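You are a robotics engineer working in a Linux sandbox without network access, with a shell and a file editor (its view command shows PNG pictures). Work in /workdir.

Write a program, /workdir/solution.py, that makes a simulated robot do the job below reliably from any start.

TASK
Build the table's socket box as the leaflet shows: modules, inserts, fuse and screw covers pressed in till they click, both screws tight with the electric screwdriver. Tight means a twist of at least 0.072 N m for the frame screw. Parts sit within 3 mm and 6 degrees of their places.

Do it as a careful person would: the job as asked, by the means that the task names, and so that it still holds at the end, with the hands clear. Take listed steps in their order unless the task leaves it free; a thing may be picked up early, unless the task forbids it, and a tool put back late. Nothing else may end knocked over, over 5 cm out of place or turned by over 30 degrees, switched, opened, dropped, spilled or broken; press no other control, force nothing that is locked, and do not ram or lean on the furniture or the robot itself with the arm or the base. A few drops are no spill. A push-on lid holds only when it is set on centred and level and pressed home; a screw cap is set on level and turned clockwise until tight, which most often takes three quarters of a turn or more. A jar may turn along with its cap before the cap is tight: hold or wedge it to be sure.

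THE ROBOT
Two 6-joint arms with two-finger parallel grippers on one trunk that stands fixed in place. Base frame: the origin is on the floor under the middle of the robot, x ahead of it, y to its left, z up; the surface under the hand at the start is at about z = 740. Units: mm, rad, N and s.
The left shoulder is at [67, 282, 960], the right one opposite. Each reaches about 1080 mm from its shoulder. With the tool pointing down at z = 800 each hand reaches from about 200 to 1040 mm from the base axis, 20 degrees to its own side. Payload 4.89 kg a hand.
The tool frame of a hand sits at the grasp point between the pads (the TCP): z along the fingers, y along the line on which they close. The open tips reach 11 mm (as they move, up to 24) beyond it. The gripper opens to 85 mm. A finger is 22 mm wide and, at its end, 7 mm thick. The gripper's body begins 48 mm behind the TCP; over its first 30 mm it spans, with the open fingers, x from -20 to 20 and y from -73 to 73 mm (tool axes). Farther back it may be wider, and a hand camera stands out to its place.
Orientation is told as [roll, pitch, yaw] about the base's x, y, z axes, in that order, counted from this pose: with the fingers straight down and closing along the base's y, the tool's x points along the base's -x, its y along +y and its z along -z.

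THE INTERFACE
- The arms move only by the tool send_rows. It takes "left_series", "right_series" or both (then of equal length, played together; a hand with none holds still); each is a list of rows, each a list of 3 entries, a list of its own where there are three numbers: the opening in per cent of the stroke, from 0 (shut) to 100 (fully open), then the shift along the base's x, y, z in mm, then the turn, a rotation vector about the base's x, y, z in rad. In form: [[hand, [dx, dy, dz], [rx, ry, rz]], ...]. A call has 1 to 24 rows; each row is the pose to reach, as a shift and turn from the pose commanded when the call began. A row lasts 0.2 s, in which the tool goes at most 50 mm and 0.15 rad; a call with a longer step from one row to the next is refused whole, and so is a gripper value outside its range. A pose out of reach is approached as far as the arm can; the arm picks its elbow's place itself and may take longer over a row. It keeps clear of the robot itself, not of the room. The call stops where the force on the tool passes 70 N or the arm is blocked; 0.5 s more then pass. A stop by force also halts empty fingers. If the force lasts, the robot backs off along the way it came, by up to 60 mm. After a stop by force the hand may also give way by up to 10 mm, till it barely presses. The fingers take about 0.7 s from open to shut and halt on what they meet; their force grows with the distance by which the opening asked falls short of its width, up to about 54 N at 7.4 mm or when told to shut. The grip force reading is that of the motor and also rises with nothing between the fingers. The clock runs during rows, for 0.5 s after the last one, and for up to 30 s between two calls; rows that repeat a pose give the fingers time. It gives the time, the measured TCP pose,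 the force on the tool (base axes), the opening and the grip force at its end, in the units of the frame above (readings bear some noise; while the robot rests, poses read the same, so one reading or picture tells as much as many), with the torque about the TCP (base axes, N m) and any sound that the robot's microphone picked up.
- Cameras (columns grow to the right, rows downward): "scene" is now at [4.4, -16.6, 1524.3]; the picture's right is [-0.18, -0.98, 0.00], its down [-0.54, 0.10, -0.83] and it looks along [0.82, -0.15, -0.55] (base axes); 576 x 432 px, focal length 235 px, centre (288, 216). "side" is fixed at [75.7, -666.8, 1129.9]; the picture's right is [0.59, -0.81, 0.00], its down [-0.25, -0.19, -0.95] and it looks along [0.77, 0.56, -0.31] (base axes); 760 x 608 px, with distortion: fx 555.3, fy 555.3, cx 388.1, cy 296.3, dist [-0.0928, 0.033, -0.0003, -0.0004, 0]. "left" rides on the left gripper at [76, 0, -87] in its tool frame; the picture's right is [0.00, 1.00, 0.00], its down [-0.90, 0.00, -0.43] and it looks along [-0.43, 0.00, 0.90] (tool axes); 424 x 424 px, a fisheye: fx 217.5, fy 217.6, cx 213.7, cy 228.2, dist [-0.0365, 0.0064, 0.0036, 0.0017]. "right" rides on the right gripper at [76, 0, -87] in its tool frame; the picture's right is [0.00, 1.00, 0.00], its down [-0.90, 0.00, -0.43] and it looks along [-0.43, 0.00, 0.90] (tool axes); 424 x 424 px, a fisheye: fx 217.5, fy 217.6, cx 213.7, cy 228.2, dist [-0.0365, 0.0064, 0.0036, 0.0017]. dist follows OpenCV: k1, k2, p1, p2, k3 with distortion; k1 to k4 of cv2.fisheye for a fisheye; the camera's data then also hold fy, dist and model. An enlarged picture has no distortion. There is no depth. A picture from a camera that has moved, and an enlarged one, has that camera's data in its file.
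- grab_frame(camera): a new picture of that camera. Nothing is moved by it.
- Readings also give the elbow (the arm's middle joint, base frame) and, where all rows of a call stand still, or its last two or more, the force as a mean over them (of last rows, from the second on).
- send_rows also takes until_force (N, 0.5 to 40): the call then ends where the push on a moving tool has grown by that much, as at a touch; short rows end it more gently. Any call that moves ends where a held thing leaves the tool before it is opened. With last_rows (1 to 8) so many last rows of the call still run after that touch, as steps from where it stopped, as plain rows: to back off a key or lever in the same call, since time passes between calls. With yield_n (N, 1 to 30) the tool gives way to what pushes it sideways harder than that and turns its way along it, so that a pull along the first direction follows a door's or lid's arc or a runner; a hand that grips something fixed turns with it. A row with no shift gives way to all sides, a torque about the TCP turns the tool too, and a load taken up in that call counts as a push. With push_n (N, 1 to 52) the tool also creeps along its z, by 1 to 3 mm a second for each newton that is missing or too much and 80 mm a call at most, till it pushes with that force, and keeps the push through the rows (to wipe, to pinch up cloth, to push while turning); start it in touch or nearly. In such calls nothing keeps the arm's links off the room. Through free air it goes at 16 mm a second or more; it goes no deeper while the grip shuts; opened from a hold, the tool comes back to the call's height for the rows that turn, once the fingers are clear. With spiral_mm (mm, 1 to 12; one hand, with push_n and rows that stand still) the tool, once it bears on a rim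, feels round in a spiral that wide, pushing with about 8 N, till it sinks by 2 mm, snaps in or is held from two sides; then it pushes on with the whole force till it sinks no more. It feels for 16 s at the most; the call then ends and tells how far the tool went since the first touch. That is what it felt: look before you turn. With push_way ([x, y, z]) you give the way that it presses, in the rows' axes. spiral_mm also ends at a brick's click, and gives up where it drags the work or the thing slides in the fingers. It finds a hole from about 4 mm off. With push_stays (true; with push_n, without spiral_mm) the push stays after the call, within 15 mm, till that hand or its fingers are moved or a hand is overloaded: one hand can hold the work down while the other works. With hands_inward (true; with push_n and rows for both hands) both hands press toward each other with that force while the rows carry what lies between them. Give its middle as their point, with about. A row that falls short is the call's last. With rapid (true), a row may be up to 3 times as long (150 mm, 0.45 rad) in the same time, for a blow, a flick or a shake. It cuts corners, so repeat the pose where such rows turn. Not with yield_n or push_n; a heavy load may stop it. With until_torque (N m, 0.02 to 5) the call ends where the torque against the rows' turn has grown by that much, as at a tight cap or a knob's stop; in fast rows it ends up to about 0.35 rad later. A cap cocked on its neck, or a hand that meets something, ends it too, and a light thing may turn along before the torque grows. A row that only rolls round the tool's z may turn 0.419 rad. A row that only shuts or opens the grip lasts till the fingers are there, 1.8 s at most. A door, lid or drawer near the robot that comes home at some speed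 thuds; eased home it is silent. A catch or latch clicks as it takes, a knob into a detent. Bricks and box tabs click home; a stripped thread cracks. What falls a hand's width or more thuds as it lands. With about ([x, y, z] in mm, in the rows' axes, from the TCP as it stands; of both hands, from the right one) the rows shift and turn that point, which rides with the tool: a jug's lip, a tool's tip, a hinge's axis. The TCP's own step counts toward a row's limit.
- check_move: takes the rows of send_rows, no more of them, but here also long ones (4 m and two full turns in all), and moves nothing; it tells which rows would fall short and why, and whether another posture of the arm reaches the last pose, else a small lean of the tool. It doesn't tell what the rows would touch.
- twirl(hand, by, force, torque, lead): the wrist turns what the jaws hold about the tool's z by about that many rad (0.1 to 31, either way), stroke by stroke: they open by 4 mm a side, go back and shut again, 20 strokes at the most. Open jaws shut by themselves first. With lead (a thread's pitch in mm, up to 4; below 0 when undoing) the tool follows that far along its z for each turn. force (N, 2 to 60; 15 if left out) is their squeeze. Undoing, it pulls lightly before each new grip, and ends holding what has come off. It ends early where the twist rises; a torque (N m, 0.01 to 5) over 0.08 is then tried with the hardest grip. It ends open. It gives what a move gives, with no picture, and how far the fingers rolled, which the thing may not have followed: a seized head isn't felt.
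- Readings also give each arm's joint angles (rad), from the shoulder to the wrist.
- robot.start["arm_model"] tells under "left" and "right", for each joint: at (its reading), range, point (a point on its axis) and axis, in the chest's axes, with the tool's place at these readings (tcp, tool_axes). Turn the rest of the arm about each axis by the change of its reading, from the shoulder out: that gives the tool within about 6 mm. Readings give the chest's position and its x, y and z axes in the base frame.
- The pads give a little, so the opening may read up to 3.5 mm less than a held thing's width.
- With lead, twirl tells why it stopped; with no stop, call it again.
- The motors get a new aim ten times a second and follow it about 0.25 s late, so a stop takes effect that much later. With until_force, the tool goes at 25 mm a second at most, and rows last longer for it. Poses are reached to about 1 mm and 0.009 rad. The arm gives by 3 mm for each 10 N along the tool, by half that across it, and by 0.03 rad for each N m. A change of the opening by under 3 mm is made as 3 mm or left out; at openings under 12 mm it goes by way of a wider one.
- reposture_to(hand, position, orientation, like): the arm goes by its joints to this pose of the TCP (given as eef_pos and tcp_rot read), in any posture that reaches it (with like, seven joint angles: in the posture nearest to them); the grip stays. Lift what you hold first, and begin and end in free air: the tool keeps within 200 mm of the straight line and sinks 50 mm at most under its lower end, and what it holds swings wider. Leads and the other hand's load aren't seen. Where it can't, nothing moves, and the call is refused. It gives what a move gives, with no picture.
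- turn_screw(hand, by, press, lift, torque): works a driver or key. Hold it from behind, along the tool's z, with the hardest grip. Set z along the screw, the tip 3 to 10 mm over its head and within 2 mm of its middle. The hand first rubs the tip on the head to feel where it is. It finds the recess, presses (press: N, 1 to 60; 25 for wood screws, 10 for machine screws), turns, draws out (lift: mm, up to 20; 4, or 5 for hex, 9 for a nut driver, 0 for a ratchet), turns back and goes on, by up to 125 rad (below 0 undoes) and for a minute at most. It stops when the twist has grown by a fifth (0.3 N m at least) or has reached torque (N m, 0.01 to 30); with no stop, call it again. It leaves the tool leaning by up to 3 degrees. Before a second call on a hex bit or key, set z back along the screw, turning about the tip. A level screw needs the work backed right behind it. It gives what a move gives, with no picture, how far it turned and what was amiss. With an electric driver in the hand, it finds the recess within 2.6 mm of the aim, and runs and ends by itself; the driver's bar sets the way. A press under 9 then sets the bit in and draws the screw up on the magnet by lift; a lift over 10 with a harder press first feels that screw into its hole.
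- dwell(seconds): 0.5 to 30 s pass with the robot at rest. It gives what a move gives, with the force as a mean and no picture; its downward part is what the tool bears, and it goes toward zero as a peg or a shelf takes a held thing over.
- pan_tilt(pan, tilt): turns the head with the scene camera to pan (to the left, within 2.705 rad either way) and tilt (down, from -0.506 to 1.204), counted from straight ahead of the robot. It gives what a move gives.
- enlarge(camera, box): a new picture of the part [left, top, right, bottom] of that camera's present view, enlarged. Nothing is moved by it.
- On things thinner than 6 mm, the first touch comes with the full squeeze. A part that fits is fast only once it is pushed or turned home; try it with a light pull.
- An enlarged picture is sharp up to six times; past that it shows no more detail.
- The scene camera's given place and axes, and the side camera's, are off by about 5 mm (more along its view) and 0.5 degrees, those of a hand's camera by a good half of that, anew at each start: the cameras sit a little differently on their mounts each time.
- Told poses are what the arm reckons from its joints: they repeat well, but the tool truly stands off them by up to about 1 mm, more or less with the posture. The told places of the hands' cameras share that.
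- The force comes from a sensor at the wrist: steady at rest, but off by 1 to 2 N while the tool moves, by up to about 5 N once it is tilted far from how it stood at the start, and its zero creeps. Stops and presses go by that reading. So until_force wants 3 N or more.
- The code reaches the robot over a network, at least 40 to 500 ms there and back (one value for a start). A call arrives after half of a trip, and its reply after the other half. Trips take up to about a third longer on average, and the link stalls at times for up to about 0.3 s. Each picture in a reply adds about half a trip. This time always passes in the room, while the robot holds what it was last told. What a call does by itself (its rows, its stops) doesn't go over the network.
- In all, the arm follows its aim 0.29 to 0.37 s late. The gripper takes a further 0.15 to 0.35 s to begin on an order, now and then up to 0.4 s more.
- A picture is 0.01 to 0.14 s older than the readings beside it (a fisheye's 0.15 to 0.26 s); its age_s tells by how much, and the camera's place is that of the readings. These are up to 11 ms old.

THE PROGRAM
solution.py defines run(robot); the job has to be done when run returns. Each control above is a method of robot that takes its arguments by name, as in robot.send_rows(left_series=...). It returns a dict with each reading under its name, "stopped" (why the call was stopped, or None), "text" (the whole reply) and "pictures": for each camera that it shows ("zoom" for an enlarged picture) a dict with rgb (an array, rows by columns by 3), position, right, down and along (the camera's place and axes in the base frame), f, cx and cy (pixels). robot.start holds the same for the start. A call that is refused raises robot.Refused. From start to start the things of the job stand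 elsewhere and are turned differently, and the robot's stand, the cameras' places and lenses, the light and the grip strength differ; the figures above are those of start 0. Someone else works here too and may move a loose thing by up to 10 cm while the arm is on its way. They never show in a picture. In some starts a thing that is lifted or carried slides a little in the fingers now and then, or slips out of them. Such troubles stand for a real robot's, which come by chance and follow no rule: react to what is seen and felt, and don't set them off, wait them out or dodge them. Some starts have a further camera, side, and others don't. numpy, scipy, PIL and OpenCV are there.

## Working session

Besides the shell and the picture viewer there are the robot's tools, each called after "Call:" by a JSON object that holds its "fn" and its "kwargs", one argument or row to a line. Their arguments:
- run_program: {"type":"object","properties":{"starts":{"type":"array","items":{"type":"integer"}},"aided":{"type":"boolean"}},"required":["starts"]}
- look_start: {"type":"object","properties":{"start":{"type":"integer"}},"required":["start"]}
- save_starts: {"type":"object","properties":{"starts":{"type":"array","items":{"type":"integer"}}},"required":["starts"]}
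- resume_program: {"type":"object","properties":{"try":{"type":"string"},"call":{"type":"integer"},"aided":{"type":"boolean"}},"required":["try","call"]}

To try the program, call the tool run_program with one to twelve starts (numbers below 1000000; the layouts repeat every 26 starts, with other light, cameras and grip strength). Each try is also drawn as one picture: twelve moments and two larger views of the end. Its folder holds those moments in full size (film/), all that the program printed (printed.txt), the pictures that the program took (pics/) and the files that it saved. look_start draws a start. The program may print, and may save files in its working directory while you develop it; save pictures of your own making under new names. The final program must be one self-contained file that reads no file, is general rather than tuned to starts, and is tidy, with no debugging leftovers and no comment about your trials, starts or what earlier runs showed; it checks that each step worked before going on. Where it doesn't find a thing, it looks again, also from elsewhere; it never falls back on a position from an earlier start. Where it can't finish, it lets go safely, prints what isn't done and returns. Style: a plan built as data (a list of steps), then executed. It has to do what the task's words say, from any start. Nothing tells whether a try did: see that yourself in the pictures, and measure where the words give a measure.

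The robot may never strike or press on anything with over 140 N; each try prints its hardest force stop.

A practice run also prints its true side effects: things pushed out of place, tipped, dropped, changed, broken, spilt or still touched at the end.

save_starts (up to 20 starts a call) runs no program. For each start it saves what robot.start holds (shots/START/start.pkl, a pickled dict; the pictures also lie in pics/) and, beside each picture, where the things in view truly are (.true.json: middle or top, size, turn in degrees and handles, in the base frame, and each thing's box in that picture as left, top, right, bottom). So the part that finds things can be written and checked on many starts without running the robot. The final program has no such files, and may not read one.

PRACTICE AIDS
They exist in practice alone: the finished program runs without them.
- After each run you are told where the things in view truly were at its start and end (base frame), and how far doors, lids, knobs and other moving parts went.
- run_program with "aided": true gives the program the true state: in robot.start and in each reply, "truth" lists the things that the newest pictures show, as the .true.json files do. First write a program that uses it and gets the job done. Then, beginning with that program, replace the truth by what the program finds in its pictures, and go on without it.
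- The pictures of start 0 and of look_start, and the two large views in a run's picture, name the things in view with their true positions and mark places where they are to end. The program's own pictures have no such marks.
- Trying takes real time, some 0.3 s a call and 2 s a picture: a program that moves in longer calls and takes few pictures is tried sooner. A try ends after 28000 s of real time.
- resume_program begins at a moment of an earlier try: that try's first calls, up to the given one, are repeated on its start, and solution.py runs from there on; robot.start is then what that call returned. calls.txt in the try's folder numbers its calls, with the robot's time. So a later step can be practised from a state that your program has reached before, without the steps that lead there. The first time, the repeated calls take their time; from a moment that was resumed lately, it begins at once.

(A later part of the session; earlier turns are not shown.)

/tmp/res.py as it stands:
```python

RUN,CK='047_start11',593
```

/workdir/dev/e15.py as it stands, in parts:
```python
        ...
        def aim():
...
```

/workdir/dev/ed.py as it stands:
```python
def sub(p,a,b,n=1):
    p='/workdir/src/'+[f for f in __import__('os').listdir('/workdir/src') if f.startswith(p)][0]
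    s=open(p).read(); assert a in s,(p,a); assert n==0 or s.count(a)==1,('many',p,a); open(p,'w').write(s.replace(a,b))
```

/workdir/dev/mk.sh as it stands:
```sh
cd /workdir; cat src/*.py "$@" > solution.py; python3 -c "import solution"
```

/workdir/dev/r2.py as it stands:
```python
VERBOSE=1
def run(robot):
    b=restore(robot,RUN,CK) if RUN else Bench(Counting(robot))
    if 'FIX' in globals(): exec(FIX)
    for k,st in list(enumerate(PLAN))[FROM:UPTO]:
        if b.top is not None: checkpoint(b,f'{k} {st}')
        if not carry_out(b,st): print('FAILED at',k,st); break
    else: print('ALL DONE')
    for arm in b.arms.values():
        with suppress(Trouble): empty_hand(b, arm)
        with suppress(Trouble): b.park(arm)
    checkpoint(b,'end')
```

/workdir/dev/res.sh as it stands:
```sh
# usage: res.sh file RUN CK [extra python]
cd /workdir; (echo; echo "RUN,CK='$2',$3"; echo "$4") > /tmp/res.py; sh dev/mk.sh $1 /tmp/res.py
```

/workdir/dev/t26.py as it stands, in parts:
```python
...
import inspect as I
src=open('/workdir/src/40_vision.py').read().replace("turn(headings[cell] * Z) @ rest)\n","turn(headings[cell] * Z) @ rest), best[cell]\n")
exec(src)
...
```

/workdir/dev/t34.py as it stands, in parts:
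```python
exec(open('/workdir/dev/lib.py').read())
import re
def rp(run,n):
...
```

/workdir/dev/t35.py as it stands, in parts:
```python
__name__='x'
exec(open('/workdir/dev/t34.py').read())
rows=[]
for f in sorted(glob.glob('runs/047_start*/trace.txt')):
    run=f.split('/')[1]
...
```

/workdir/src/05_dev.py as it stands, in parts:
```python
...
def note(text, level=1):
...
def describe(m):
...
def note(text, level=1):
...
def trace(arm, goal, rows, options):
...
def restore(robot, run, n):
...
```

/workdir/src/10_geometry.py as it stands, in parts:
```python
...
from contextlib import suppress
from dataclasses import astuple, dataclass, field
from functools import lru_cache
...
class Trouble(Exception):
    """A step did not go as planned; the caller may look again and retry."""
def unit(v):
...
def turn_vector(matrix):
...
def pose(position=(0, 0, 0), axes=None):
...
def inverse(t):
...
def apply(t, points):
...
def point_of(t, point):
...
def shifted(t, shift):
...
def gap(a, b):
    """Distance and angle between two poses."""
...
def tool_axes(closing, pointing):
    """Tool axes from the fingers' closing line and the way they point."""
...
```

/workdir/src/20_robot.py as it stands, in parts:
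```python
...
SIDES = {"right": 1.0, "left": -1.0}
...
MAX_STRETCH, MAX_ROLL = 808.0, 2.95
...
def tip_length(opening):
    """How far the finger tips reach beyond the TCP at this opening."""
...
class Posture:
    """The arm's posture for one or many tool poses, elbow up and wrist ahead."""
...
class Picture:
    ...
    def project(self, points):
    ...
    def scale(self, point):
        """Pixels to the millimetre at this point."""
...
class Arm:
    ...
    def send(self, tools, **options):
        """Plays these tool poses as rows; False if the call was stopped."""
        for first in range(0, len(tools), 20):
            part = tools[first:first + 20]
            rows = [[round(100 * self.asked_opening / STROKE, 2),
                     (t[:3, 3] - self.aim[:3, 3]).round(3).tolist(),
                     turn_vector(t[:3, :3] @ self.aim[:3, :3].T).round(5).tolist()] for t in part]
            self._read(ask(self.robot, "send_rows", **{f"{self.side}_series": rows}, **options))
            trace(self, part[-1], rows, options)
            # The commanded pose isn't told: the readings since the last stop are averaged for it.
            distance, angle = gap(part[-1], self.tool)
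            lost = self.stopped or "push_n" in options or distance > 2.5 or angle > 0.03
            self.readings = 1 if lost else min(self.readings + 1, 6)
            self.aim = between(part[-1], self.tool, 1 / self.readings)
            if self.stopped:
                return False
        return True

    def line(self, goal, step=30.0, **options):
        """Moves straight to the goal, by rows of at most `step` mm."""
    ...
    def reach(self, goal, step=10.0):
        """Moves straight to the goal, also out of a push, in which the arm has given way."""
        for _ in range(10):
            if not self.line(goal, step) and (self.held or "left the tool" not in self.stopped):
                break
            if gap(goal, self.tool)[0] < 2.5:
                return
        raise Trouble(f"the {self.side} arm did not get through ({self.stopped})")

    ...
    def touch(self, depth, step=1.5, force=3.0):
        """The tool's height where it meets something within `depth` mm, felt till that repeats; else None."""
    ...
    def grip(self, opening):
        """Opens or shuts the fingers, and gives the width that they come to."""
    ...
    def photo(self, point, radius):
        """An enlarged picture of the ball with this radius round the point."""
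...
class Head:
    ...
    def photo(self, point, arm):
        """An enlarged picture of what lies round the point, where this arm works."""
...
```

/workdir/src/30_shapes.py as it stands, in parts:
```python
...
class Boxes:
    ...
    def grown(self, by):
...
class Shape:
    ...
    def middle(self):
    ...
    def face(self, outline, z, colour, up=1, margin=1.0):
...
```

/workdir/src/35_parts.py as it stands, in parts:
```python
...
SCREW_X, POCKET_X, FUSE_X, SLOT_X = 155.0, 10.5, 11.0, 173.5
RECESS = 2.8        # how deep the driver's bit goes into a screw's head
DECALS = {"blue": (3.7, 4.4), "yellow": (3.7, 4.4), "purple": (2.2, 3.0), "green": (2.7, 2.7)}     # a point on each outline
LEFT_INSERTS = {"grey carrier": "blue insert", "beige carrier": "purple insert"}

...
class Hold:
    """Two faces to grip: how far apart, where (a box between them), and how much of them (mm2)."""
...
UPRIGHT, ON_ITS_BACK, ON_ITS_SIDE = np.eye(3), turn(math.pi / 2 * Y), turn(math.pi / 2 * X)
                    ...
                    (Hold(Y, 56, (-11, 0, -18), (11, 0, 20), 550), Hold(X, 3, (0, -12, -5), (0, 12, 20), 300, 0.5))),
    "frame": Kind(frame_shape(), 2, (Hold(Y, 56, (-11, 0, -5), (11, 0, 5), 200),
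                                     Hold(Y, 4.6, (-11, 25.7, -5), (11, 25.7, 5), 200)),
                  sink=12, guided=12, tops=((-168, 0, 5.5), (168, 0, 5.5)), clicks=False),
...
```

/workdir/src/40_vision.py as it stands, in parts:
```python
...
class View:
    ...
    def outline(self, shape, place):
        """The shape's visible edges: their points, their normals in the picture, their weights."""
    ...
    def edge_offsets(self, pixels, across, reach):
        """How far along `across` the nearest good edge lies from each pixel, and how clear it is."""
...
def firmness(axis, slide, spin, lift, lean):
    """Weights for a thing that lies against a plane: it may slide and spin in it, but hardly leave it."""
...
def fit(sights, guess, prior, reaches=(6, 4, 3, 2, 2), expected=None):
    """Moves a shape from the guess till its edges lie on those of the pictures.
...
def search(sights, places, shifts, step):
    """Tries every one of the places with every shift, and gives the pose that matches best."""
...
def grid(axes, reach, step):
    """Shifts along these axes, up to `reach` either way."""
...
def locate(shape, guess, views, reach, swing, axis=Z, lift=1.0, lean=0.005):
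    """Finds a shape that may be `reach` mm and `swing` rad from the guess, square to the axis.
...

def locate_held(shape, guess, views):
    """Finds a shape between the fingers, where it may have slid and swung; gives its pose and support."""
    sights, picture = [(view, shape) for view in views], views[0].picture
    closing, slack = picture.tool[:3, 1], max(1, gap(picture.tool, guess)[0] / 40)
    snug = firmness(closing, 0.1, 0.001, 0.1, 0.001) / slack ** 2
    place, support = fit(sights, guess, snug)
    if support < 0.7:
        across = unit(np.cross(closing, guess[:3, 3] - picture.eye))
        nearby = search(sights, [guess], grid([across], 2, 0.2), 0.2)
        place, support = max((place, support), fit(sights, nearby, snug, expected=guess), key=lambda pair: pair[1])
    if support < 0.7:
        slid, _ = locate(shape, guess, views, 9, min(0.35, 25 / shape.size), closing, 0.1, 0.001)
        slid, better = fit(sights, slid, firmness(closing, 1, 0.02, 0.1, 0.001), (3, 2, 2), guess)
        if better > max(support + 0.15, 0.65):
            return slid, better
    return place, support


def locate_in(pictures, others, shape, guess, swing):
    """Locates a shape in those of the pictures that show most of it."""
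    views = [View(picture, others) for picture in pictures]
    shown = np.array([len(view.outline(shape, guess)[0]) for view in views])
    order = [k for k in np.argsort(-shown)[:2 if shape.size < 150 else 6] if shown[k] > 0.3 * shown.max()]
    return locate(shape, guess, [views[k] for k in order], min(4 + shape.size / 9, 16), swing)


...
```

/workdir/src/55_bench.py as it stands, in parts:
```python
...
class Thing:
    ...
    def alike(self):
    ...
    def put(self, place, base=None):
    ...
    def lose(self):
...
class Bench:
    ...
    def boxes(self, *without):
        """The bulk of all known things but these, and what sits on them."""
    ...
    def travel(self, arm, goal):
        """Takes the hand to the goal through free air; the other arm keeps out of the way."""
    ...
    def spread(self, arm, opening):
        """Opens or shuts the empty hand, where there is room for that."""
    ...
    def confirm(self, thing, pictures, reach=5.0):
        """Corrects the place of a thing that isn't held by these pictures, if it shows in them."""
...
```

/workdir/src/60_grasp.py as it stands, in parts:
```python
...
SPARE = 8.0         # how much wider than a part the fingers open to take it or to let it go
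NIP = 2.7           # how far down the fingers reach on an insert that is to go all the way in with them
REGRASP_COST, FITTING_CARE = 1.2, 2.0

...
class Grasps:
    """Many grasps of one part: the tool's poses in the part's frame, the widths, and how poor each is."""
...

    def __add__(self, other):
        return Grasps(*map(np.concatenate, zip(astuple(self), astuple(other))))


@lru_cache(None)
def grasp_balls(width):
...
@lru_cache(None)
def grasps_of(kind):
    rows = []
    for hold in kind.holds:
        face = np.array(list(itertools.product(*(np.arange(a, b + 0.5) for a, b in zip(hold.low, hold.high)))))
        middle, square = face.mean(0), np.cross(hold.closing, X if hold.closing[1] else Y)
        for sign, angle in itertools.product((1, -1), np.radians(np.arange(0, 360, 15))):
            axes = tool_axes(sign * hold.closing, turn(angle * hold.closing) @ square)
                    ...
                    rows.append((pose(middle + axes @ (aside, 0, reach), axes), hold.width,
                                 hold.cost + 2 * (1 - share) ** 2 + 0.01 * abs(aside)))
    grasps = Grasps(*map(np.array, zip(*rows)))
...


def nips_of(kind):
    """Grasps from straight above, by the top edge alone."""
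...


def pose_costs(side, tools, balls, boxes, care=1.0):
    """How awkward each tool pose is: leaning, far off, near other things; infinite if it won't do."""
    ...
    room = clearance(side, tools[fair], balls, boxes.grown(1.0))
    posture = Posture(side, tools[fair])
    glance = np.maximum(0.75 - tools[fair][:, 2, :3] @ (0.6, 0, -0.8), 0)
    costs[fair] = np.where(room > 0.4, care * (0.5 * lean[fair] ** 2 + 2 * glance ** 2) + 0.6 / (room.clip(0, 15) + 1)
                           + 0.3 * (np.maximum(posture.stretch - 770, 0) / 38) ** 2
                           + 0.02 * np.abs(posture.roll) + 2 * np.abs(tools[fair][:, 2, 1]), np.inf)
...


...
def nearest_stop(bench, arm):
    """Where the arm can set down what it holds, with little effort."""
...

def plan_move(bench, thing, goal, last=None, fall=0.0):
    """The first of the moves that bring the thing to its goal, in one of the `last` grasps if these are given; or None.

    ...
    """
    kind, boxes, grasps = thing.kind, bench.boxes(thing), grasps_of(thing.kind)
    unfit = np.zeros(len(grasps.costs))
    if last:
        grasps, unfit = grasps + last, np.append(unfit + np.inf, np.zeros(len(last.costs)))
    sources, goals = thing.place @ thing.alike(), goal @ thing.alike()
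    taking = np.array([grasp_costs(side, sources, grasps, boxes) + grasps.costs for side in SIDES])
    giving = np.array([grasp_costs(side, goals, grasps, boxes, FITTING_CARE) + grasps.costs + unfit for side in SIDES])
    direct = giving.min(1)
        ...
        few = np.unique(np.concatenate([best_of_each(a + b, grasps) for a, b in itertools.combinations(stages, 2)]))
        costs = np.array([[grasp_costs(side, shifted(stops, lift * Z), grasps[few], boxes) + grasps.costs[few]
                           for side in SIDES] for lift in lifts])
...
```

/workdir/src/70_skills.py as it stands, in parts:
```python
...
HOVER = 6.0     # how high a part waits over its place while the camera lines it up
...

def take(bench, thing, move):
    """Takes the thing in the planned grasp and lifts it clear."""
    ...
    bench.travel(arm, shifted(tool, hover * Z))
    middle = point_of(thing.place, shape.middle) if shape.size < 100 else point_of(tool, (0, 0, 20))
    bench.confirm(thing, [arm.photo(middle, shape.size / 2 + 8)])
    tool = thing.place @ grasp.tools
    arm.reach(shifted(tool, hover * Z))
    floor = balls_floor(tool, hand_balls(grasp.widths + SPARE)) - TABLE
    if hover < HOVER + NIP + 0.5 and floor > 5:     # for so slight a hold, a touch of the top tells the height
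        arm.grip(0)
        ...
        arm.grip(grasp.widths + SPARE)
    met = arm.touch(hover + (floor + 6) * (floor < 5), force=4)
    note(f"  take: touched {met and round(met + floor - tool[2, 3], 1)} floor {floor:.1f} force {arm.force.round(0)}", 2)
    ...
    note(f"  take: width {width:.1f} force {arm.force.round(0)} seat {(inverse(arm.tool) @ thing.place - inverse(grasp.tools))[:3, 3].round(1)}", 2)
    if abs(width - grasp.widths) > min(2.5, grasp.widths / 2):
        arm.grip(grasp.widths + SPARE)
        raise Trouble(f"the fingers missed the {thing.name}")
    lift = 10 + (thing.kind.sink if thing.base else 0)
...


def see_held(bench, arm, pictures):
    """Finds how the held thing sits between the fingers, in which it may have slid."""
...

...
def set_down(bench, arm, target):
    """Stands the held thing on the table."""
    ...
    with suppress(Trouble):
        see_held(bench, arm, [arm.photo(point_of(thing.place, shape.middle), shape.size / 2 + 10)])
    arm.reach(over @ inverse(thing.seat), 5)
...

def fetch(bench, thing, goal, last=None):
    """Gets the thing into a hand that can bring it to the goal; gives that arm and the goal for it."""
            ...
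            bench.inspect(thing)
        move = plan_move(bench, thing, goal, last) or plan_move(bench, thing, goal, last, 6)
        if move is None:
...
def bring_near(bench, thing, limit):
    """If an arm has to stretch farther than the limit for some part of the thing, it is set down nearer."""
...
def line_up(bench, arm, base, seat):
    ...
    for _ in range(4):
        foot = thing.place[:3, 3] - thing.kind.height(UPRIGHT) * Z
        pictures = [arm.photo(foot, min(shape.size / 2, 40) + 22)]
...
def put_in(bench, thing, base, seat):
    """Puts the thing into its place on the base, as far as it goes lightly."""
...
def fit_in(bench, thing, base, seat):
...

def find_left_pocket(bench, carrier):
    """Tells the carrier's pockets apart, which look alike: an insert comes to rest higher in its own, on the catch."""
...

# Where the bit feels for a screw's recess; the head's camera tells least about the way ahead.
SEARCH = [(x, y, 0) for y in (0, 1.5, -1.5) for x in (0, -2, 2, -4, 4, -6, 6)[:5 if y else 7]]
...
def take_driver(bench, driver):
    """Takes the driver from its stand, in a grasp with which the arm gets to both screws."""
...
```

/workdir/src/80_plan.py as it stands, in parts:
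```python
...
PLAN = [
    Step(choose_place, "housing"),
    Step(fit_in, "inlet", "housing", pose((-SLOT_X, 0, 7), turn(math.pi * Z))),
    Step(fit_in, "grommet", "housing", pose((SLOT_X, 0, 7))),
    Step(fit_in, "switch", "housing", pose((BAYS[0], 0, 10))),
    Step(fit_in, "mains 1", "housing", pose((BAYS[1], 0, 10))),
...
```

```bash
cd /workdir; cat > dev/t36.py <<'EOF'
__name__='x'
exec(open('/workdir/dev/t34.py').read())
for f in sorted(glob.glob('runs/047_start*/trace.txt')):
    run=f.split('/')[1]; txt=open(f).read()
    txt='\n'.join(l for l in txt.splitlines() if not l.startswith('      '))
    for m in re.finditer(r'take: width (\S+).*\n  #(\d+) held (\S+) \[(.*?)\] (\S+) ?(.*)$',txt,re.M):
        v,s,g,p,l=rp(run,int(m.group(2)))
        if 'insert' not in l: continue
        pts,ac,w=v.outline(s,g); px=v.picture.project(pts); c=v.picture.project(g[:3,3]); sc=v.picture.scale(g[:3,3])
        ac=ac*np.sign(((px-c)*ac).sum(1))[:,None]
        off,cl=v.edge_offsets(px,ac,1.8*sc); loc=apply(inverse(g),pts)
        out=[]
        for nm,sel in (('far',(ac[:,1]>0.8)),('near',(ac[:,1]<-0.8)),('l',ac[:,0]>0.8),('r',ac[:,0]<-0.8)):
            sel=sel&(w>.5)
            out.append(np.median(off[sel])/sc if sel.sum()>2 else np.nan)
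        rel=inverse(v.picture.tool)@g
        print(run[9:],m.group(2),l[5:9],m.group(1),'axis',round(math.degrees(math.atan2(rel[0,2],-rel[2,2]))),np.round(out,1),'ext',round(out[0]+out[1],1),'wid',round(out[2]+out[3],1))
EOF
python3 dev/t36.py | sort -k6,6n -k4,4n
```

```text
7 73 purp 14.4 axis -120 [ 0.   0.4 -0.  -0.1] ext 0.4 wid -0.1
3 56 blue 14.5 axis -120 [-0.1  0.4 -0.2 -0. ] ext 0.3 wid -0.3
1 47 blue 16.7 axis -105 [ 0.2 -0.3 -0.1 -0.1] ext -0.1 wid -0.2
3 43 blue 14.5 axis -90 [-0.7  0.5  nan  nan] ext -0.2 wid nan
7 34 blue 16.7 axis -90 [ 0.1 -0.1 -0.1 -0.1] ext -0.0 wid -0.1
8 35 blue 16.8 axis -90 [ 0.6 -0.6 -0.1 -0.1] ext 0.0 wid -0.2
8 49 blue 16.8 axis -90 [-0.5  0.4  0.   0. ] ext -0.1 wid 0.0
10 116 gree 16.7 axis -30 [-0.3  0.1 -0.1  0.1] ext -0.2 wid 0.0
2 122 gree 16.8 axis -30 [-0.3  0.2 -0.1  0.2] ext -0.1 wid 0.1
1 38 blue 14.3 axis 0 [-0.3 -0.2  0.3  0.2] ext -0.5 wid 0.5
2 112 yell 14.3 axis 0 [ 0.2  0.3 -0.1  0. ] ext 0.5 wid -0.1
2 54 blue 14.3 axis 0 [-0.6  1.  -0.2  0.2] ext 0.5 wid 0.0
2 64 blue 14.3 axis 0 [-0.7  1.1  0.3 -0.2] ext 0.4 wid 0.1
2 83 purp 14.3 axis 0 [-0.6  1.   0.1 -0.1] ext 0.4 wid -0.1
11 35 blue 14.4 axis 0 [ 0.2  0.1 -0.1 -0. ] ext 0.4 wid -0.1
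11 50 purp 14.4 axis 0 [-0.4  0.7 -0.2 -0.1] ext 0.3 wid -0.3
11 60 purp 14.4 axis 0 [ 0.2  0.1 -0.4  0. ] ext 0.4 wid -0.4
11 86 purp 14.4 axis 0 [-0.2  0.6 -0.3  0. ] ext 0.4 wid -0.3
7 60 purp 14.4 axis 0 [ 0.1  0.6 -0.  -0.1] ext 0.7 wid -0.2
3 89 purp 14.5 axis 0 [ 0.4 -0.1 -0.3 -0.3] ext 0.3 wid -0.6
10 65 purp 14.8 axis 0 [-0.1  0.5 -0.1 -0.2] ext 0.4 wid -0.3
10 73 purp 14.8 axis 0 [ 0.4 -0.  -0.4  0.2] ext 0.4 wid -0.2
11 74 purp 14.8 axis 0 [-1.   1.2 -0.2 -0. ] ext 0.2 wid -0.2
12 49 blue 14.8 axis 0 [ 0.3  0.  -0.1 -0.1] ext 0.4 wid -0.1
2 103 blue 14.8 axis 0 [-0.   0.2 -0.2 -0.1] ext 0.2 wid -0.3
2 48 blue 14.8 axis 0 [-0.4  0.9 -0.  -0. ] ext 0.5 wid -0.1
3 111 purp 14.8 axis 0 [ 0.5 -0.3 -0.4 -0.2] ext 0.2 wid -0.6
3 123 purp 14.8 axis 0 [ 0.2  0.3 -0.1 -0.3] ext 0.5 wid -0.4
3 70 blue 14.8 axis 0 [-0.3  0.6 -0.2  0.1] ext 0.3 wid -0.1
7 83 purp 14.8 axis 0 [-0.1  0.6 -0.1 -0. ] ext 0.5 wid -0.1
9 48 blue 15.0 axis 0 [ 0.2  0.3 -0.  -0.3] ext 0.5 wid -0.3
9 56 blue 15.0 axis 0 [-0.2  0.6 -0.  -0.3] ext 0.4 wid -0.4
10 100 yell 16.7 axis 0 [ 0.2 -0.2  0.1 -0. ] ext 0.0 wid 0.1
10 44 blue 16.7 axis 0 [ 0.2 -0.2  0.1  0. ] ext -0.0 wid 0.1
7 40 blue 16.7 axis 0 [ 0.   0.1  0.1 -0.1] ext 0.1 wid 0.0
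8 65 blue 16.8 axis 0 [ 0.3 -0.1 -0.  -0.1] ext 0.2 wid -0.1
10 112 purp 16.7 axis 15 [-1.5  0.2  nan  nan] ext -1.4 wid nan
2 118 purp 17.1 axis 15 [0.3 0.  nan nan] ext 0.3 wid nan
10 91 blue 17.3 axis 15 [ 0.5 -0.3  nan  nan] ext 0.3 wid nan
12 46 blue 14.4 axis 60 [-0.   1.   0.1  0.3] ext 1.0 wid 0.3
12 62 blue 14.4 axis 60 [-0.2  0.9  0.   0.2] ext 0.8 wid 0.3
7 76 purp 14.4 axis 60 [0.3 0.3 0.  0. ] ext 0.6 wid 0.1
3 46 blue 14.5 axis 60 [ 1.7 -1.1 -0.2  0. ] ext 0.6 wid -0.1
3 63 blue 14.5 axis 60 [-0.3  1.2  0.   0.3] ext 0.9 wid 0.4
1 32 blue 16.7 axis 60 [ 0.2 -0.8 -0.   0. ] ext -0.5 wid -0.0
1 50 blue 16.7 axis 60 [ 0.1 -0.1  0.   0. ] ext 0.0 wid 0.1
10 41 blue 16.7 axis 60 [-1.  -0.2  0.   0.3] ext -1.2 wid 0.3
10 58 purp 16.7 axis 60 [-0.4 -0.1 -0.1  0.1] ext -0.5 wid 0.1
10 97 yell 16.7 axis 60 [-0.1 -0.2 -0.1 -0. ] ext -0.3 wid -0.1
4 52 blue 16.7 axis 60 [ 0.5 -0.8 -0.   0. ] ext -0.3 wid 0.0
7 37 blue 16.7 axis 60 [-0.6  0.2  0.   0.1] ext -0.5 wid 0.2
7 54 purp 16.7 axis 60 [ 0.4 -1.   0.   0. ] ext -0.6 wid 0.0
9 45 blue 16.7 axis 60 [-0.  -0.2  0.2  0.2] ext -0.3 wid 0.4
11 47 purp 16.8 axis 60 [ 0.6 -1.3 -0.1  0. ] ext -0.7 wid -0.1
2 109 yell 16.8 axis 60 [ 0.  -0.1 -0.  -0. ] ext -0.1 wid -0.0
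2 45 blue 16.8 axis 60 [ 0.9 -1.4 -0.  -0. ] ext -0.5 wid -0.1
2 80 purp 16.8 axis 60 [ 0.1 -0.6 -0.  -0. ] ext -0.5 wid -0.0
3 108 purp 16.8 axis 60 [ 0.5 -0.9 -0.  -0.2] ext -0.4 wid -0.2
3 36 blue 16.8 axis 60 [-0.2 -0.4 -0.   0. ] ext -0.5 wid -0.0
3 86 purp 16.8 axis 60 [-1.4  0.5 -0.1 -0. ] ext -0.9 wid -0.1
5 35 blue 16.8 axis 60 [-0.2  0.1 -0.   0.1] ext -0.1 wid 0.1
8 55 blue 16.8 axis 60 [ 0.7 -1.  -0.1  0. ] ext -0.3 wid -0.0
12 36 blue 16.9 axis 60 [-0.6 -0.5  0.   0.2] ext -1.2 wid 0.2
11 28 blue 17.2 axis 60 [ 0.8 -1.5 -0.1 -0.1] ext -0.7 wid -0.2
5 32 blue 16.8 axis 90 [ 0.1 -0.1 -0.   0.1] ext -0.0 wid 0.1
8 42 blue 16.8 axis 90 [-0.2  0.1  0.2  0. ] ext -0.1 wid 0.2
8 52 blue 16.8 axis 90 [-0.4  0.2  0.1 -0. ] ext -0.2 wid 0.1
```

```bash
cd /workdir; cat > /tmp/p2.py <<'EOF'
exec(open('/workdir/dev/ed.py').read())
s=open('/workdir/src/40_vision.py').read()
a=s.index('def locate_held'); b=s.index('def locate_in')
s=s[:a]+'''def locate_held(shape, guess, views):
    """Finds a shape between the fingers, where it may have slid or swung; gives its pose and support.

    The pictures tell little along their line of sight, so the simplest move that explains them is taken.
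    """
    sights, picture = [(view, shape) for view in views], views[0].picture
    closing, slack = picture.tool[:3, 1], max(1, gap(picture.tool, guess)[0] / 40)
    snug = firmness(closing, 0.1, 0.001, 0.1, 0.001) / slack ** 2
    across, down = unit(np.cross(closing, guess[:3, 3] - picture.eye)), np.cross(closing, np.cross(closing, Z))
    starts = (lambda: search(sights, [guess], grid([across], 1.2, 0.2), 0.2),
              lambda: search(sights, [guess], np.arange(2, 9, 0.25)[:, None] * down, 0.25),
              lambda: locate(shape, guess, views, 9, min(0.35, 25 / shape.size), closing, 0.1, 0.001)[0])
    place, support = fit(sights, guess, snug)
    for start, lead, shift in zip(starts, (0, 0.1, 0.15), (0, 0.8, 1.2)):
        if support < 0.8 - lead:
            other, better = fit(sights, start(), snug)
            points, normals, _ = views[0].outline(shape, place)
            moves = ((picture.project(apply(other @ inverse(place), points)) - picture.project(points)) * normals).sum(1)
            if better > support + lead and np.abs(moves).max(initial=0) >= shift * picture.scale(guess[:3, 3]):
                place, support = other, better
    return place, support


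'''+s[b:]
open('/workdir/src/40_vision.py','w').write(s)
EOF
python3 /tmp/p2.py; cat > dev/t37.py <<'EOF'
__name__='x'
exec(open('/workdir/dev/t34.py').read())
E=[]
for f in sorted(glob.glob('runs/047_start*/trace.txt'))[int(sys.argv[1])::2]:
    run=f.split('/')[1]
    for m in re.finditer(r'#(\d+) held (\S+) \[(.*?)\] (\S+) ?(true-est \[(.*?)\] (.*))?$',open(f).read(),re.M):
        v,s,g,p,l=rp(run,int(m.group(1)))
        if s.size>300: continue
        q,sup=locate_held(s,g,[v]); T=v.picture.tool[:3,:3]
        d=(q-g)[:3,3]@T; a=np.degrees(turn_vector(q[:3,:3]@g[:3,:3].T)@T[:,1])
        e=(np.array(m.group(6).split(),float)+(p-q)[:3,3]) if m.group(6) else np.zeros(3)
        if np.linalg.norm(d)>1.3 or abs(a)>1.5 or sup<0.45 or np.linalg.norm((p-q)[:3,3])>1.3:
            print(run[9:],m.group(1),l[5:],'->',round(sup,2),d.round(1),round(a,1),'err',e.round(1),'old',m.group(6))
EOF
(python3 dev/t37.py 0 > /tmp/a0.txt 2>&1 &) ; python3 dev/t37.py 1 > /tmp/a1.txt 2>&1; sleep 5; cat /tmp/a0.txt /tmp/a1.txt
```

```text
0 10 grommet 0.97 -> 0.68 [ 1.4 -0.2  0.8] 0.0 err [ 2.1 -0.8 -0.8] old  0.4 -0.8  1.3
10 65 purple insert 0.87 -> 0.75 [-0.3  0.1  1.9] -0.0 err [-1.  -0.8  1.7] old -1.6 -0.6  1.8
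10 112 purple insert 0.36 -> 0.75 [-6.   0.1  6. ] 16.4 err [-0.5 -0.7  8.2] old 0.7 3.5 0.9
12 46 blue insert 0.68 -> 0.84 [ 1.4 -0.1 -2.8] -17.4 err [-0.7 -0.5  1.8] old  0.9 -0.6  2.2
12 51 blue insert 0.89 -> 0.69 [-0.   0.1 -0. ] 0.0 err [-0.5 -0.5 -0.3] old -1.1 -1.4  1.5
3 36 blue insert 0.85 -> 0.59 [-0.3 -0.  -0.2] 0.0 err [ 0.3 -0.1 -1. ] old -0.5 -1.9  2.6
3 63 blue insert 0.91 -> 0.92 [ 2.7 -0.1 -2.3] -2.4 err [ 0.4 -1.3  2.3] old  0.4 -1.4  2.6
3 74 blue insert 0.83 -> 0.63 [ 0.1 -0.1  0. ] 0.0 err [0.4 0.2 1.8] old -0.5  0.3  3.4
3 89 purple insert 0.82 -> 0.84 [-3. -0.  4.] 6.7 err [-2.  -1.2  4.6] old -0.9 -0.6  2.8
3 108 purple insert 0.86 -> 0.61 [-0.6  0.  -0.4] 0.0 err [ 0.6 -0.8  0.1] old  0.2 -2.1  2.6
3 111 purple insert 0.84 -> 0.69 [-0.3  0.2 -0.3] 0.0 err [ 1.  -0.3  0.7] old -0.6 -0.9  3.2
3 123 purple insert 0.81 -> 0.82 [-2.1  0.   3.1] 6.8 err [-1.4 -1.6  5.2] old -0.6 -1.   3.7
5 7 grommet 0.94 -> 0.82 [ 0.6 -0.2  0.6] -0.0 err [ 2.1 -0.9 -0. ] old  0.9 -1.   1.6
8 14 switch 0.78 -> 0.75 [-0.1  0.1  3.6] 0.0 err [ 0.3 -0.3  1.9] old -0.1 -0.2  2.3
8 24 mains 2 0.79 -> 0.51 [1.1 0.1 0.8] -0.0 err [-0.2 -1.1 -1.4] old 0.2 0.  0.2
8 69 blue insert 0.47 -> 0.69 [-5.4  0.3 10.6] 0.0 err [0. 0. 0.] old None
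8 71 blue insert 0.54 -> 0.87 [-8.  -0.1 10.2] 6.9 err [0. 0. 0.] old None
8 73 blue insert 0.01 -> 0.01 [ 1.  -0.   0.7] -0.0 err [0. 0. 0.] old None
1 38 blue insert 0.92 -> 0.71 [1.5 0.1 1. ] -0.0 err [19.9 -3.2 -7. ] old 20.4 -2.4 -7.8
11 28 blue insert 0.75 -> 0.46 [-1.1 -0.  -0.7] 0.0 err [ 0.1  0.4 -0.3] old -0.3  2.4  3.1
11 39 blue insert 0.86 -> 0.64 [-0.  -0.1 -0. ] 0.0 err [-0.3  0.6  0.3] old -1.4  0.3  2.2
11 52 purple insert 0.89 -> 0.9 [-1.4  0.2  2.5] 4.6 err [-1.3  0.7  3.3] old -1.   0.7  2.8
11 62 purple insert 0.86 -> 0.85 [-2.   0.1  3.2] 5.7 err [-2.3  0.3  4.3] old -1.3  0.3  2.7
11 74 purple insert 0.73 -> 0.62 [ 0.8 -0.2  0.5] 0.0 err [-0.5  0.8  1.5] old -1.9  0.6  4.7
11 86 purple insert 0.86 -> 0.74 [-0.2 -0.1  1.9] 0.0 err [-1.3  0.5  3.2] old -1.8  0.4  3.1
2 45 blue insert 0.73 -> 0.69 [-6.4 -0.2  7.6] -4.9 err [-0.4  4.3  8. ] old -0.1  1.5  2.5
4 21 inlet 0.88 -> 0.88 [-2.6  0.  -3.7] -0.4 err [ 0.5 -0.6  1.6] old  0.5 -0.7  1.6
4 33 switch 0.83 -> 0.83 [ 0.6 -0.   2.6] 1.6 err [-0.4 -0.5  2.6] old -0.4 -0.5  2.6
9 17 mains 1 0.78 -> 0.72 [ 1.3 -0.1  5.1] 0.0 err [ 0.3 -0.1  0.9] old  0.3 -0.2  0.6
9 48 blue insert 0.86 -> 0.89 [-1.9  0.2  2.9] 6.3 err [-2.5 -0.2  4. ] old -1.4 -0.   2.3
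9 60 blue insert 0.89 -> 0.9 [-1.5  0.   2.6] 4.4 err [-2.2  0.   2.7] old -1.9  0.1  2.2
```

```bash
cd /workdir; cat > /tmp/p2.py <<'EOF'
s=open('/workdir/src/40_vision.py').read()
a=s.index('def locate_held'); b=s.index('def locate_in')
s=s[:a]+'''def locate_held(shape, guess, views):
    """Finds a shape between the fingers, where it may have slid or swung; gives its pose and support.

    The pictures tell little along their line of sight, so the least move that explains them is taken.
    """
    sights, picture = [(view, shape) for view in views], views[0].picture
    closing, slack = picture.tool[:3, 1], max(1, gap(picture.tool, guess)[0] / 40)
    snug = firmness(closing, 0.1, 0.001, 0.1, 0.001) / slack ** 2
    place, support = fit(sights, guess, snug)
    if support < 0.78:
        found, _ = locate(shape, guess, views, 9, min(0.35, 25 / shape.size), closing, 0.1, 0.001)
        found, better = fit(sights, found, firmness(closing, 1, 0.02, 0.1, 0.001), (3, 2, 2), guess)
        if better > support + 0.03:
            place, support = fit(sights, found, snug, (10, 8), guess)[0], better
    if gap(place, guess)[0] > 1.5:      # so large a move is most likely a slide downward
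        snug[:3, :3] -= 0.85 * snug[2, 2] * np.outer(Z, Z)
        place, _ = fit(sights, place, snug, (8,), guess)
    return place, support


'''+s[b:]
open('/workdir/src/40_vision.py','w').write(s)
EOF
python3 /tmp/p2.py; (python3 dev/t37.py 0 > /tmp/a0.txt 2>&1 &) ; python3 dev/t37.py 1 > /tmp/a1.txt 2>&1; sleep 8; cat /tmp/a0.txt /tmp/a1.txt
```

```text
0 10 grommet 0.97 -> 0.97 [ 0.7 -0.   2.7] 0.1 err [ 1.  -0.8  0.8] old  0.4 -0.8  1.3
10 65 purple insert 0.87 -> 0.87 [0.2 0.  0.1] 0.1 err [-0.5 -1.  -0.1] old -1.6 -0.6  1.8
10 112 purple insert 0.36 -> 0.6 [-1.1 -0.  -2.8] -0.2 err [ 0.2  1.7 -1.6] old 0.7 3.5 0.9
12 46 blue insert 0.68 -> 0.68 [ 1.  -0.1  0.2] -0.1 err [ 1.6 -0.6  3.7] old  0.9 -0.6  2.2
12 51 blue insert 0.89 -> 0.89 [ 0.1  0.  -0. ] 0.1 err [-0.5 -0.4 -0.3] old -1.1 -1.4  1.5
3 36 blue insert 0.85 -> 0.85 [-0.3 -0.   0.3] 0.2 err [ 0.1 -0.4 -0.7] old -0.5 -1.9  2.6
3 63 blue insert 0.91 -> 0.91 [ 0.9 -0.1 -0.1] -0.2 err [ 0.6 -2.3  5.1] old  0.4 -1.4  2.6
3 74 blue insert 0.83 -> 0.83 [0.1 0.  0. ] 0.1 err [0.5 0.1 1.9] old -0.5  0.3  3.4
3 89 purple insert 0.82 -> 0.82 [-0.1  0.2 -0.2] 0.1 err [0.5 0.1 0.5] old -0.9 -0.6  2.8
3 108 purple insert 0.86 -> 0.86 [-0.7  0.1 -0. ] 0.1 err [ 0.4 -1.1  0.4] old  0.2 -2.1  2.6
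3 111 purple insert 0.84 -> 0.84 [-0.4 -0.  -0.1] 0.1 err [ 0.8 -0.1  0.8] old -0.6 -0.9  3.2
3 123 purple insert 0.81 -> 0.81 [-0.1  0.1 -0.1] 0.1 err [ 0.3 -0.6  2. ] old -0.6 -1.   3.7
5 7 grommet 0.94 -> 0.94 [ 0.4 -0.1  0.9] -0.0 err [ 1.9 -1.   0.2] old  0.9 -1.   1.6
8 14 switch 0.78 -> 0.78 [-0.   0.2  3.6] 0.0 err [ 0.3 -0.5  1.8] old -0.1 -0.2  2.3
8 24 mains 2 0.79 -> 0.79 [ 0.1 -0.1  2.3] -0.1 err [ 0.2 -0.1  0. ] old 0.2 0.  0.2
8 73 blue insert 0.01 -> 0.01 [-0. -0.  0.] 0.0 err [0. 0. 0.] old None
1 38 blue insert 0.92 -> 0.92 [1.  0.1 1.8] 0.1 err [19.6 -3.6 -6.2] old 20.4 -2.4 -7.8
11 28 blue insert 0.75 -> 0.75 [-1.1 -0.5 -0.1] 0.1 err [-0.4  0.9 -0. ] old -0.3  2.4  3.1
11 39 blue insert 0.86 -> 0.86 [ 0.  0. -0.] 0.1 err [-0.2  0.5  0.3] old -1.4  0.3  2.2
11 52 purple insert 0.89 -> 0.89 [ 0.1  0.2 -0. ] 0.1 err [0.2 0.8 0.8] old -1.   0.7  2.8
11 62 purple insert 0.86 -> 0.86 [ 0.   0.1 -0.1] 0.1 err [-0.2  0.4  1. ] old -1.3  0.3  2.7
11 74 purple insert 0.73 -> 0.73 [ 0.8 -0.1  0.5] 0.1 err [-0.5  0.7  1.6] old -1.9  0.6  4.7
11 86 purple insert 0.86 -> 0.86 [ 0.3 -0.2  0.1] 0.1 err [-0.8  0.5  1.4] old -1.8  0.4  3.1
2 45 blue insert 0.73 -> 0.73 [-1.1 -0.  -0.2] 0.1 err [ 0.1  0.1 -0.5] old -0.1  1.5  2.5
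2 68 blue insert 0.87 -> 0.87 [ 0.2  0.  -0. ] 0.2 err [0.5 0.8 0.7] old -0.1  1.2  1.9
4 21 inlet 0.88 -> 0.88 [-2.6  0.  -3.8] -0.1 err [ 0.5 -0.6  1.6] old  0.5 -0.7  1.6
4 33 switch 0.83 -> 0.83 [ 0.7 -0.1  2.1] 0.3 err [-0.4 -0.3  2.1] old -0.4 -0.5  2.6
9 17 mains 1 0.78 -> 0.78 [ 1.  -0.1  3.9] 0.1 err [ 0.3 -0.2 -0.3] old  0.3 -0.2  0.6
9 48 blue insert 0.86 -> 0.86 [ 0.   0.1 -0.1] 0.1 err [-0.6  0.   0.9] old -1.4 -0.   2.3
9 60 blue insert 0.89 -> 0.89 [ 0.1 -0.   0.1] 0.1 err [-0.6  0.3  0.1] old -1.9  0.1  2.2
```

```bash
cd /workdir; cat > /tmp/p3.py <<'EOF'
exec(open('/workdir/dev/ed.py').read())
def cut(p,a,b,new=''):
    p='/workdir/src/'+[f for f in __import__('os').listdir('/workdir/src') if f.startswith(p)][0]
    s=open(p).read(); i=s.index(a); j=s.index(b,i); open(p,'w').write(s[:i]+new+s[j:])
# --- send: go on after a stop that tells of a thing which was let go on purpose
cut('20','        for first in range(0, len(tools), 20):','            rows = [[round','''        while len(tools):
            part, tools = tools[:20], tools[20:]
''')
sub('20','''            if self.stopped:
                return False
        return True
''','''            if self.stopped and (self.held or "left the tool" not in self.stopped):
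                return False
            if self.stopped:        # the hand has only come clear of a thing, and goes on
                tools = [*part[np.argmin([np.dot(gap(t, self.tool), (1, 300)) for t in part]):], *tools]
        return True
''')
sub('20','''            if not self.line(goal, step) and (self.held or "left the tool" not in self.stopped):''','''            if not self.line(goal, step):''')
# --- planner
sub('60','''NIP = 2.7           # how far down the fingers reach on an insert that is to go all the way in with them
''','')
cut('60','def nips_of','def pose_costs')
sub('60','''
    def __add__(self, other):
        return Grasps(*map(np.concatenate, zip(astuple(self), astuple(other))))
''','')
sub('10','import astuple, dataclass','import dataclass')
sub('60','def plan_move(bench, thing, goal, last=None, fall=0.0):','def plan_move(bench, thing, goal, fall=0.0):')
sub('60','to its goal, in one of the `last` grasps if these are given; or None.','to its goal, or None.')
cut('60','    unfit = np.zeros','    sources, goals')
sub('60',' + grasps.costs + unfit for',' + grasps.costs for')
sub('60','grasps[few], boxes) + grasps.costs[few]','grasps[few], boxes.grown(2)) + grasps.costs[few]')
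sub('60','''    posture = Posture(side, tools[fair])
''','''    posture = Posture(side, shifted(tools[fair], 35 * Z))
    limits = np.maximum(posture.stretch - MAX_STRETCH + 10, 0) / 5 + np.maximum(np.abs(posture.roll) - MAX_ROLL + 0.15, 0) * 12
''')
sub('60','''+ 0.3 * (np.maximum(posture.stretch - 770, 0) / 38) ** 2''','''+ 0.3 * (np.maximum(posture.stretch - 770, 0) / 38) ** 2 + limits''')
sub('60','''hold.cost + 2 * (1 - share) ** 2 + 0.01 * abs(aside)))''','''hold.cost + 2 * (1 - share) ** 2 + 0.01 * abs(aside) + (axes[0, 0] * middle[0] < -20)))''')
sub('60','''def grasps_of(kind):
''','''def grasps_of(kind):
    """All grasps of a part. A long one that is held near an end is best held with the camera over that end."""
''')
sub('35','''(Hold(Y, 56, (-11, 0, -5), (11, 0, 5), 200),
                                     Hold(Y, 4.6, (-11, 25.7, -5), (11, 25.7, 5), 200)),''','''(Hold(Y, 56, (44, 0, -5), (66, 0, 5), 200),
                                     *(Hold(Y, 4.6, (44, y, -5), (66, y, 5), 200) for y in (-25.7, 25.7))),''')
sub('35','''RECESS = 2.8        # how deep the driver's bit goes into a screw's head
''','''RECESS = 2.8        # how deep the driver's bit goes into a screw's head
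CATCH = 3.55        # a loose insert stands higher than this over its own pocket, and lower over another
''')
# --- skills
cut('70','    if hover < HOVER + NIP','    met = arm.touch(hover + (floor')
sub('70','''    middle = point_of(thing.place, shape.middle) if shape.size < 100 else point_of(tool, (0, 0, 20))
    bench.confirm(thing, [arm.photo(middle, shape.size / 2 + 8)])
''','''    bench.confirm(thing, photos_of(arm, thing, shape.middle, shape.size / 2 + 8))
''')
sub('70','''def take(bench, thing, move):''','''def photos_of(arm, thing, point, radius):
    """Pictures of a thing at the hand: of what lies round this point of it, or if it is large, of all that shows."""
    if thing.kind.shape.size < 100:
        return [arm.photo(point_of(thing.place, point), radius)]
    return [arm.photo(point_of(arm.tool, (x, 0, 25)), 70) for x in (0, 85)]


def take(bench, thing, move):''')
sub('70','''    if abs(width - grasp.widths) > min(2.5, grasp.widths / 2):
        arm.grip(grasp.widths + SPARE)
''','''    if not grips(width, grasp.widths):
        thing.upset = True
        arm.grip(grasp.widths + SPARE)
''')
sub('70','''def photos_of(''','''def grips(opening, width):
    """Whether the fingers have shut on something of this width."""
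    return abs(opening + 0.3 - width) < 1.2 + 0.02 * width


def photos_of(''')
sub('70','''[arm.photo(point_of(thing.place, shape.middle), shape.size / 2 + 10)])''','''photos_of(arm, thing, shape.middle, shape.size / 2 + 10))''')
cut('70','        foot = thing.place[:3, 3] - thing','        see_held(bench, arm, pictures)','''        pictures = photos_of(arm, thing, -thing.kind.height(UPRIGHT) * Z, shape.size / 2 + 22)
''')
sub('70','def fetch(bench, thing, goal, last=None):','def fetch(bench, thing, goal):')
sub('70','plan_move(bench, thing, goal, last) or plan_move(bench, thing, goal, last, 6)','plan_move(bench, thing, goal) or plan_move(bench, thing, goal, 6)')
cut('70','def find_left_pocket','# Where the bit feels','''def nip(bench, insert):
    """Takes an insert that lies loose in a pocket by its top edge, with the finger tips on the carrier's face.

    Gives the arm, and how far the insert stood out of the pocket.
    """
    carrier, options = insert.base, []
    spot, rim = insert.seat[:3, 3] * (1, 1, 0), carrier.kind.tops[0]
    for side, hold, sign in itertools.product(SIDES, insert.kind.holds[:2], (1, -1)):
        seat = pose(spot + rim + tip_length(hold.width) * Z, tool_axes(sign * hold.closing, -Z))
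        cost = pose_costs(side, shifted(carrier.place @ seat, 3 * Z)[None], grasp_balls(hold.width), bench.boxes(insert))[0]
        options.append((cost + 0.2 * hold.closing[0] + 0.2 * (bench.arms[side].aim[0, 3] < 500), side, hold.width, seat))
    cost, side, width, seat = min(options, key=lambda option: option[0])
    if not np.isfinite(cost):
        raise Trouble(f"no hand gets at the {insert.name}")
    arm, over = bench.arms[side], insert.seat[2, 3] + insert.kind.tops[0][2] - rim[2] + HOVER
    bench.spread(arm, 0)
    bench.travel(arm, shifted(carrier.place @ seat, over * Z))
    insert.seat = pose(spot + rim + CATCH * Z - insert.kind.tops[0], insert.seat[:3, :3])
    bench.confirm(carrier, photos_of(arm, carrier, rim, 40))
    for _ in range(3):
        levels = []
        for opening in (0, width + 5):
            arm.reach(shifted(carrier.place @ seat, over * Z))
            arm.grip(opening)
            levels.append((arm.touch(over + 5, 1.0) or np.nan) - tip_length(arm.opening))
        height, over = levels[0] - levels[1], CATCH + HOVER
        note(f"  nip {side} w{width} stands {height:.2f} face {levels[1] - point_of(carrier.place, rim)[2]:.1f}")
        if not height > 1.5:
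            insert.lose()
            raise Trouble(f"the {insert.name} is not in the {carrier.name}")
        if grips(arm.grip(0), width):
            insert.put(arm.tool @ inverse(seat) @ shifted(insert.seat, (height - CATCH) * Z), arm)
            arm.held = insert
            if arm.line(shifted(arm.aim, (insert.kind.sink + HOVER) * Z), 4) and grips(arm.opening, width):
                return arm, height
            insert.base, insert.seat, arm.held = carrier, pose(spot + rim + CATCH * Z - insert.kind.tops[0]), None
            arm.grip(width + 5)
    raise Trouble(f"the {insert.name} does not come out of the {carrier.name}")


def find_left_pocket(bench, carrier):
    """Tells the carrier's pockets apart, which look alike: an insert comes to rest higher in its own, on the catch."""
    insert = bench[LEFT_INSERTS[carrier.name]]
    if insert.base is not carrier:
        bring_near(bench, carrier, 905)
    put_in(bench, insert, carrier, pose((-POCKET_X, 0, 12)))
    arm, height = nip(bench, insert)
    carrier.put(carrier.place @ carrier.kind.alike()[int(height < CATCH)])
    carrier.keyed = 0.2 < abs(height - CATCH) < 1.5
    set_down(bench, arm, nearest_stop(bench, arm))
    if not carrier.keyed:
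        raise Trouble(f"the pockets of the {carrier.name} can't be told apart")


def fit_carrier(bench, carrier, base, seat):
    if not carrier.keyed:
        find_left_pocket(bench, carrier)
    fit_in(bench, carrier, base, seat)


''')
EOF
python3 /tmp/p3.py; cat > dev/t38.py <<'EOF'
exec(open('/workdir/dev/lib.py').read())
def take(bench,thing,move): pass
for run in sorted(glob.glob('runs/047_start*')):
    b=restore(R0:=type('R',(),dict(start={},Refused=RuntimeError))(),run[5:],34)
    for st in PLAN[1:17]:
        b[st.thing].base,b[st.thing].seat=b[st.base],st.seat
    print(run[9:],b['stand'].place[:2,3].round(),end=' ')
    try: take_driver(b,b['driver'])
    except Trouble as t: print(t)
    b['frame'].put(restore(R0,run[5:],34)['frame'].place)
    for n in ('screw 1','screw 2'): b[n].put(None)
    m=plan_move(b,b['frame'],b['housing'].place@pose((0,0,25.5))); print('     frame',m and (describe(m),m.grasp.tools[:3,3].round(),m.grasp.tools[0,0].round(1)))
EOF
python3 dev/t38.py
```

```text
start0 [1038. -340.] driver: r w42 -60>-60 c8.5
     frame None
start1 [ 936. -194.] driver: r w42 -45>-45 c4.4
     frame ('l w56 0>0 c0.7', array([55.,  0., 17.]), np.float64(1.0))
start10 [ 978. -363.] driver: r w42 -30>-30 c2.7
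     frame ('r w56 0>0 c0.7', array([55.,  0., 17.]), np.float64(1.0))
start11 [1010. -216.] driver: r w42 -30>-30 c3.8
     frame ('r w56 0>0 c0.7', array([55.,  0., 17.]), np.float64(1.0))
start12 [1000. -208.] driver: r w42 45>45 c1.6
     frame ('l w56 0>0 c0.7', array([55.,  0., 17.]), np.float64(1.0))
start2 [ 923. -399.] driver: r w42 -15>-15 c0.5
     frame ('l w56 0>0 c0.7', array([55.,  0., 17.]), np.float64(1.0))
start3 [ 942. -186.] driver: r w42 -45>-45 c4.6
     frame ('l w56 0>0 c0.7', array([55.,  0., 17.]), np.float64(1.0))
start4 [1039. -265.] driver: r w42 45>45 c1.7
     frame ('l w56 0>0 c0.7', array([55.,  0., 17.]), np.float64(1.0))
start5 [ 926. -334.] driver: r w42 -30>-30 c1.7
     frame ('r w56 0>0 c0.7', array([55.,  0., 17.]), np.float64(1.0))
start7 [1031. -326.] driver: r w42 -30>-30 c1.8
     frame ('l w56 0>0 c0.7', array([55.,  0., 17.]), np.float64(1.0))
start8 [ 904. -289.] driver: r w42 -30>-30 c1.7
     frame ('r w56 0>0 c0.7', array([55.,  0., 17.]), np.float64(1.0))
start9 [ 954. -217.] driver: r w42 45>45 c2.4
     frame ('l w56 0>0 c0.7', array([55.,  0., 17.]), np.float64(1.0))
```

```bash
cd /workdir; grep '^ck' runs/047_start5/trace.txt; sh dev/res.sh dev/r2.py 047_start5 199 "FROM,UPTO=7,22; OFFSETS=(0,0,60,-60); VERBOSE=0"
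```

```text
ck 34 1 fit in the inlet
ck 65 2 fit in the grommet
ck 93 3 fit in the switch
ck 121 4 fit in the mains 1
ck 146 5 fit in the mains 2
ck 173 6 fit in the charger
ck 199 7 fit carrier the grey carrier
ck 402 end
```

Call:
{"fn": "resume_program", "kwargs": {
  "try": "runs/047_start5",
  "call": 199,
  "aided": true
}}

```text
start 5: the program ran to its end; ended at 1193 s after 388 calls; force stops 0; side effects: none; picture: runs/050_start5/film.png
truly, at the start (base frame, mm): socket box housing middle [811.0, -48.0, 760.0], turned -96.0 degrees; power inlet middle [736.0, -331.0, 753.0], turned 111.0 degrees; cable grommet middle [926.0, -140.0, 753.0], turned -71.0 degrees; trim frame middle [701.0, -32.0, 745.0], turned -88.0 degrees; switch module middle [910.0, 160.0, 763.0], turned 161.0 degrees; mains module middle [932.0, 29.0, 762.0], turned 122.0 degrees; mains module middle [808.0, 285.0, 762.0], turned -163.0 degrees; charger module middle [749.0, 421.0, 762.0], turned 76.0 degrees; grey jack carrier middle [707.0, 285.0, 762.0], turned 101.0 degrees; beige jack carrier middle [982.0, 314.0, 762.0], turned -47.0 degrees; blue network insert middle [888.0, -188.0, 747.0], turned 123.0 degrees; yellow network insert middle [707.0, -276.0, 747.0], turned -119.0 degrees; purple video insert middle [659.0, -292.0, 747.0], turned 28.0 degrees; green audio insert middle [774.0, -560.0, 747.0], turned 161.0 degrees; fuse carrier middle [757.0, -512.0, 746.0], turned -59.0 degrees; frame screw middle [691.0, -440.0, 744.0], turned 167.0 degrees
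truly, at the end (base frame, mm): socket box housing middle [811.0, -48.0, 760.0], turned -96.0 degrees; power inlet middle [830.0, 124.0, 767.0], turned 84.0 degrees; cable grommet middle [793.0, -221.0, 767.0], turned -96.0 degrees; trim frame middle [701.0, -32.0, 745.0], turned -88.0 degrees; switch module middle [825.0, 74.0, 771.0], turned -96.0 degrees; mains module middle [814.0, -24.0, 770.0], turned 83.0 degrees; mains module middle [819.0, 25.0, 770.0], turned 84.0 degrees; charger module middle [809.0, -72.0, 770.0], turned -96.0 degrees; grey jack carrier middle [803.0, -121.0, 770.0], turned -96.0 degrees; beige jack carrier middle [798.0, -170.0, 770.0], turned -96.0 degrees; blue network insert middle [777.0, 57.0, 751.0], turned -55.0 degrees; yellow network insert middle [707.0, -276.0, 747.0], turned -119.0 degrees; purple video insert middle [814.0, 424.0, 753.0], turned 26.0 degrees; green audio insert middle [774.0, -560.0, 747.0], turned 161.0 degrees; fuse carrier middle [823.0, 63.0, 784.0], turned -157.0 degrees; frame screw middle [691.0, -440.0, 744.0], turned 167.0 degrees
fit in the blue insert: the right arm did not get through (stopped in row 9 (right hand): the held thing left the tool; the commanded pose is now the measured one)
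fit in the blue insert: the blue insert is not where it was
fit in the blue insert: the blue insert is not where it was
fit in the blue insert: the blue insert is not where it was
FAILED at 10 fit in the blue insert
```

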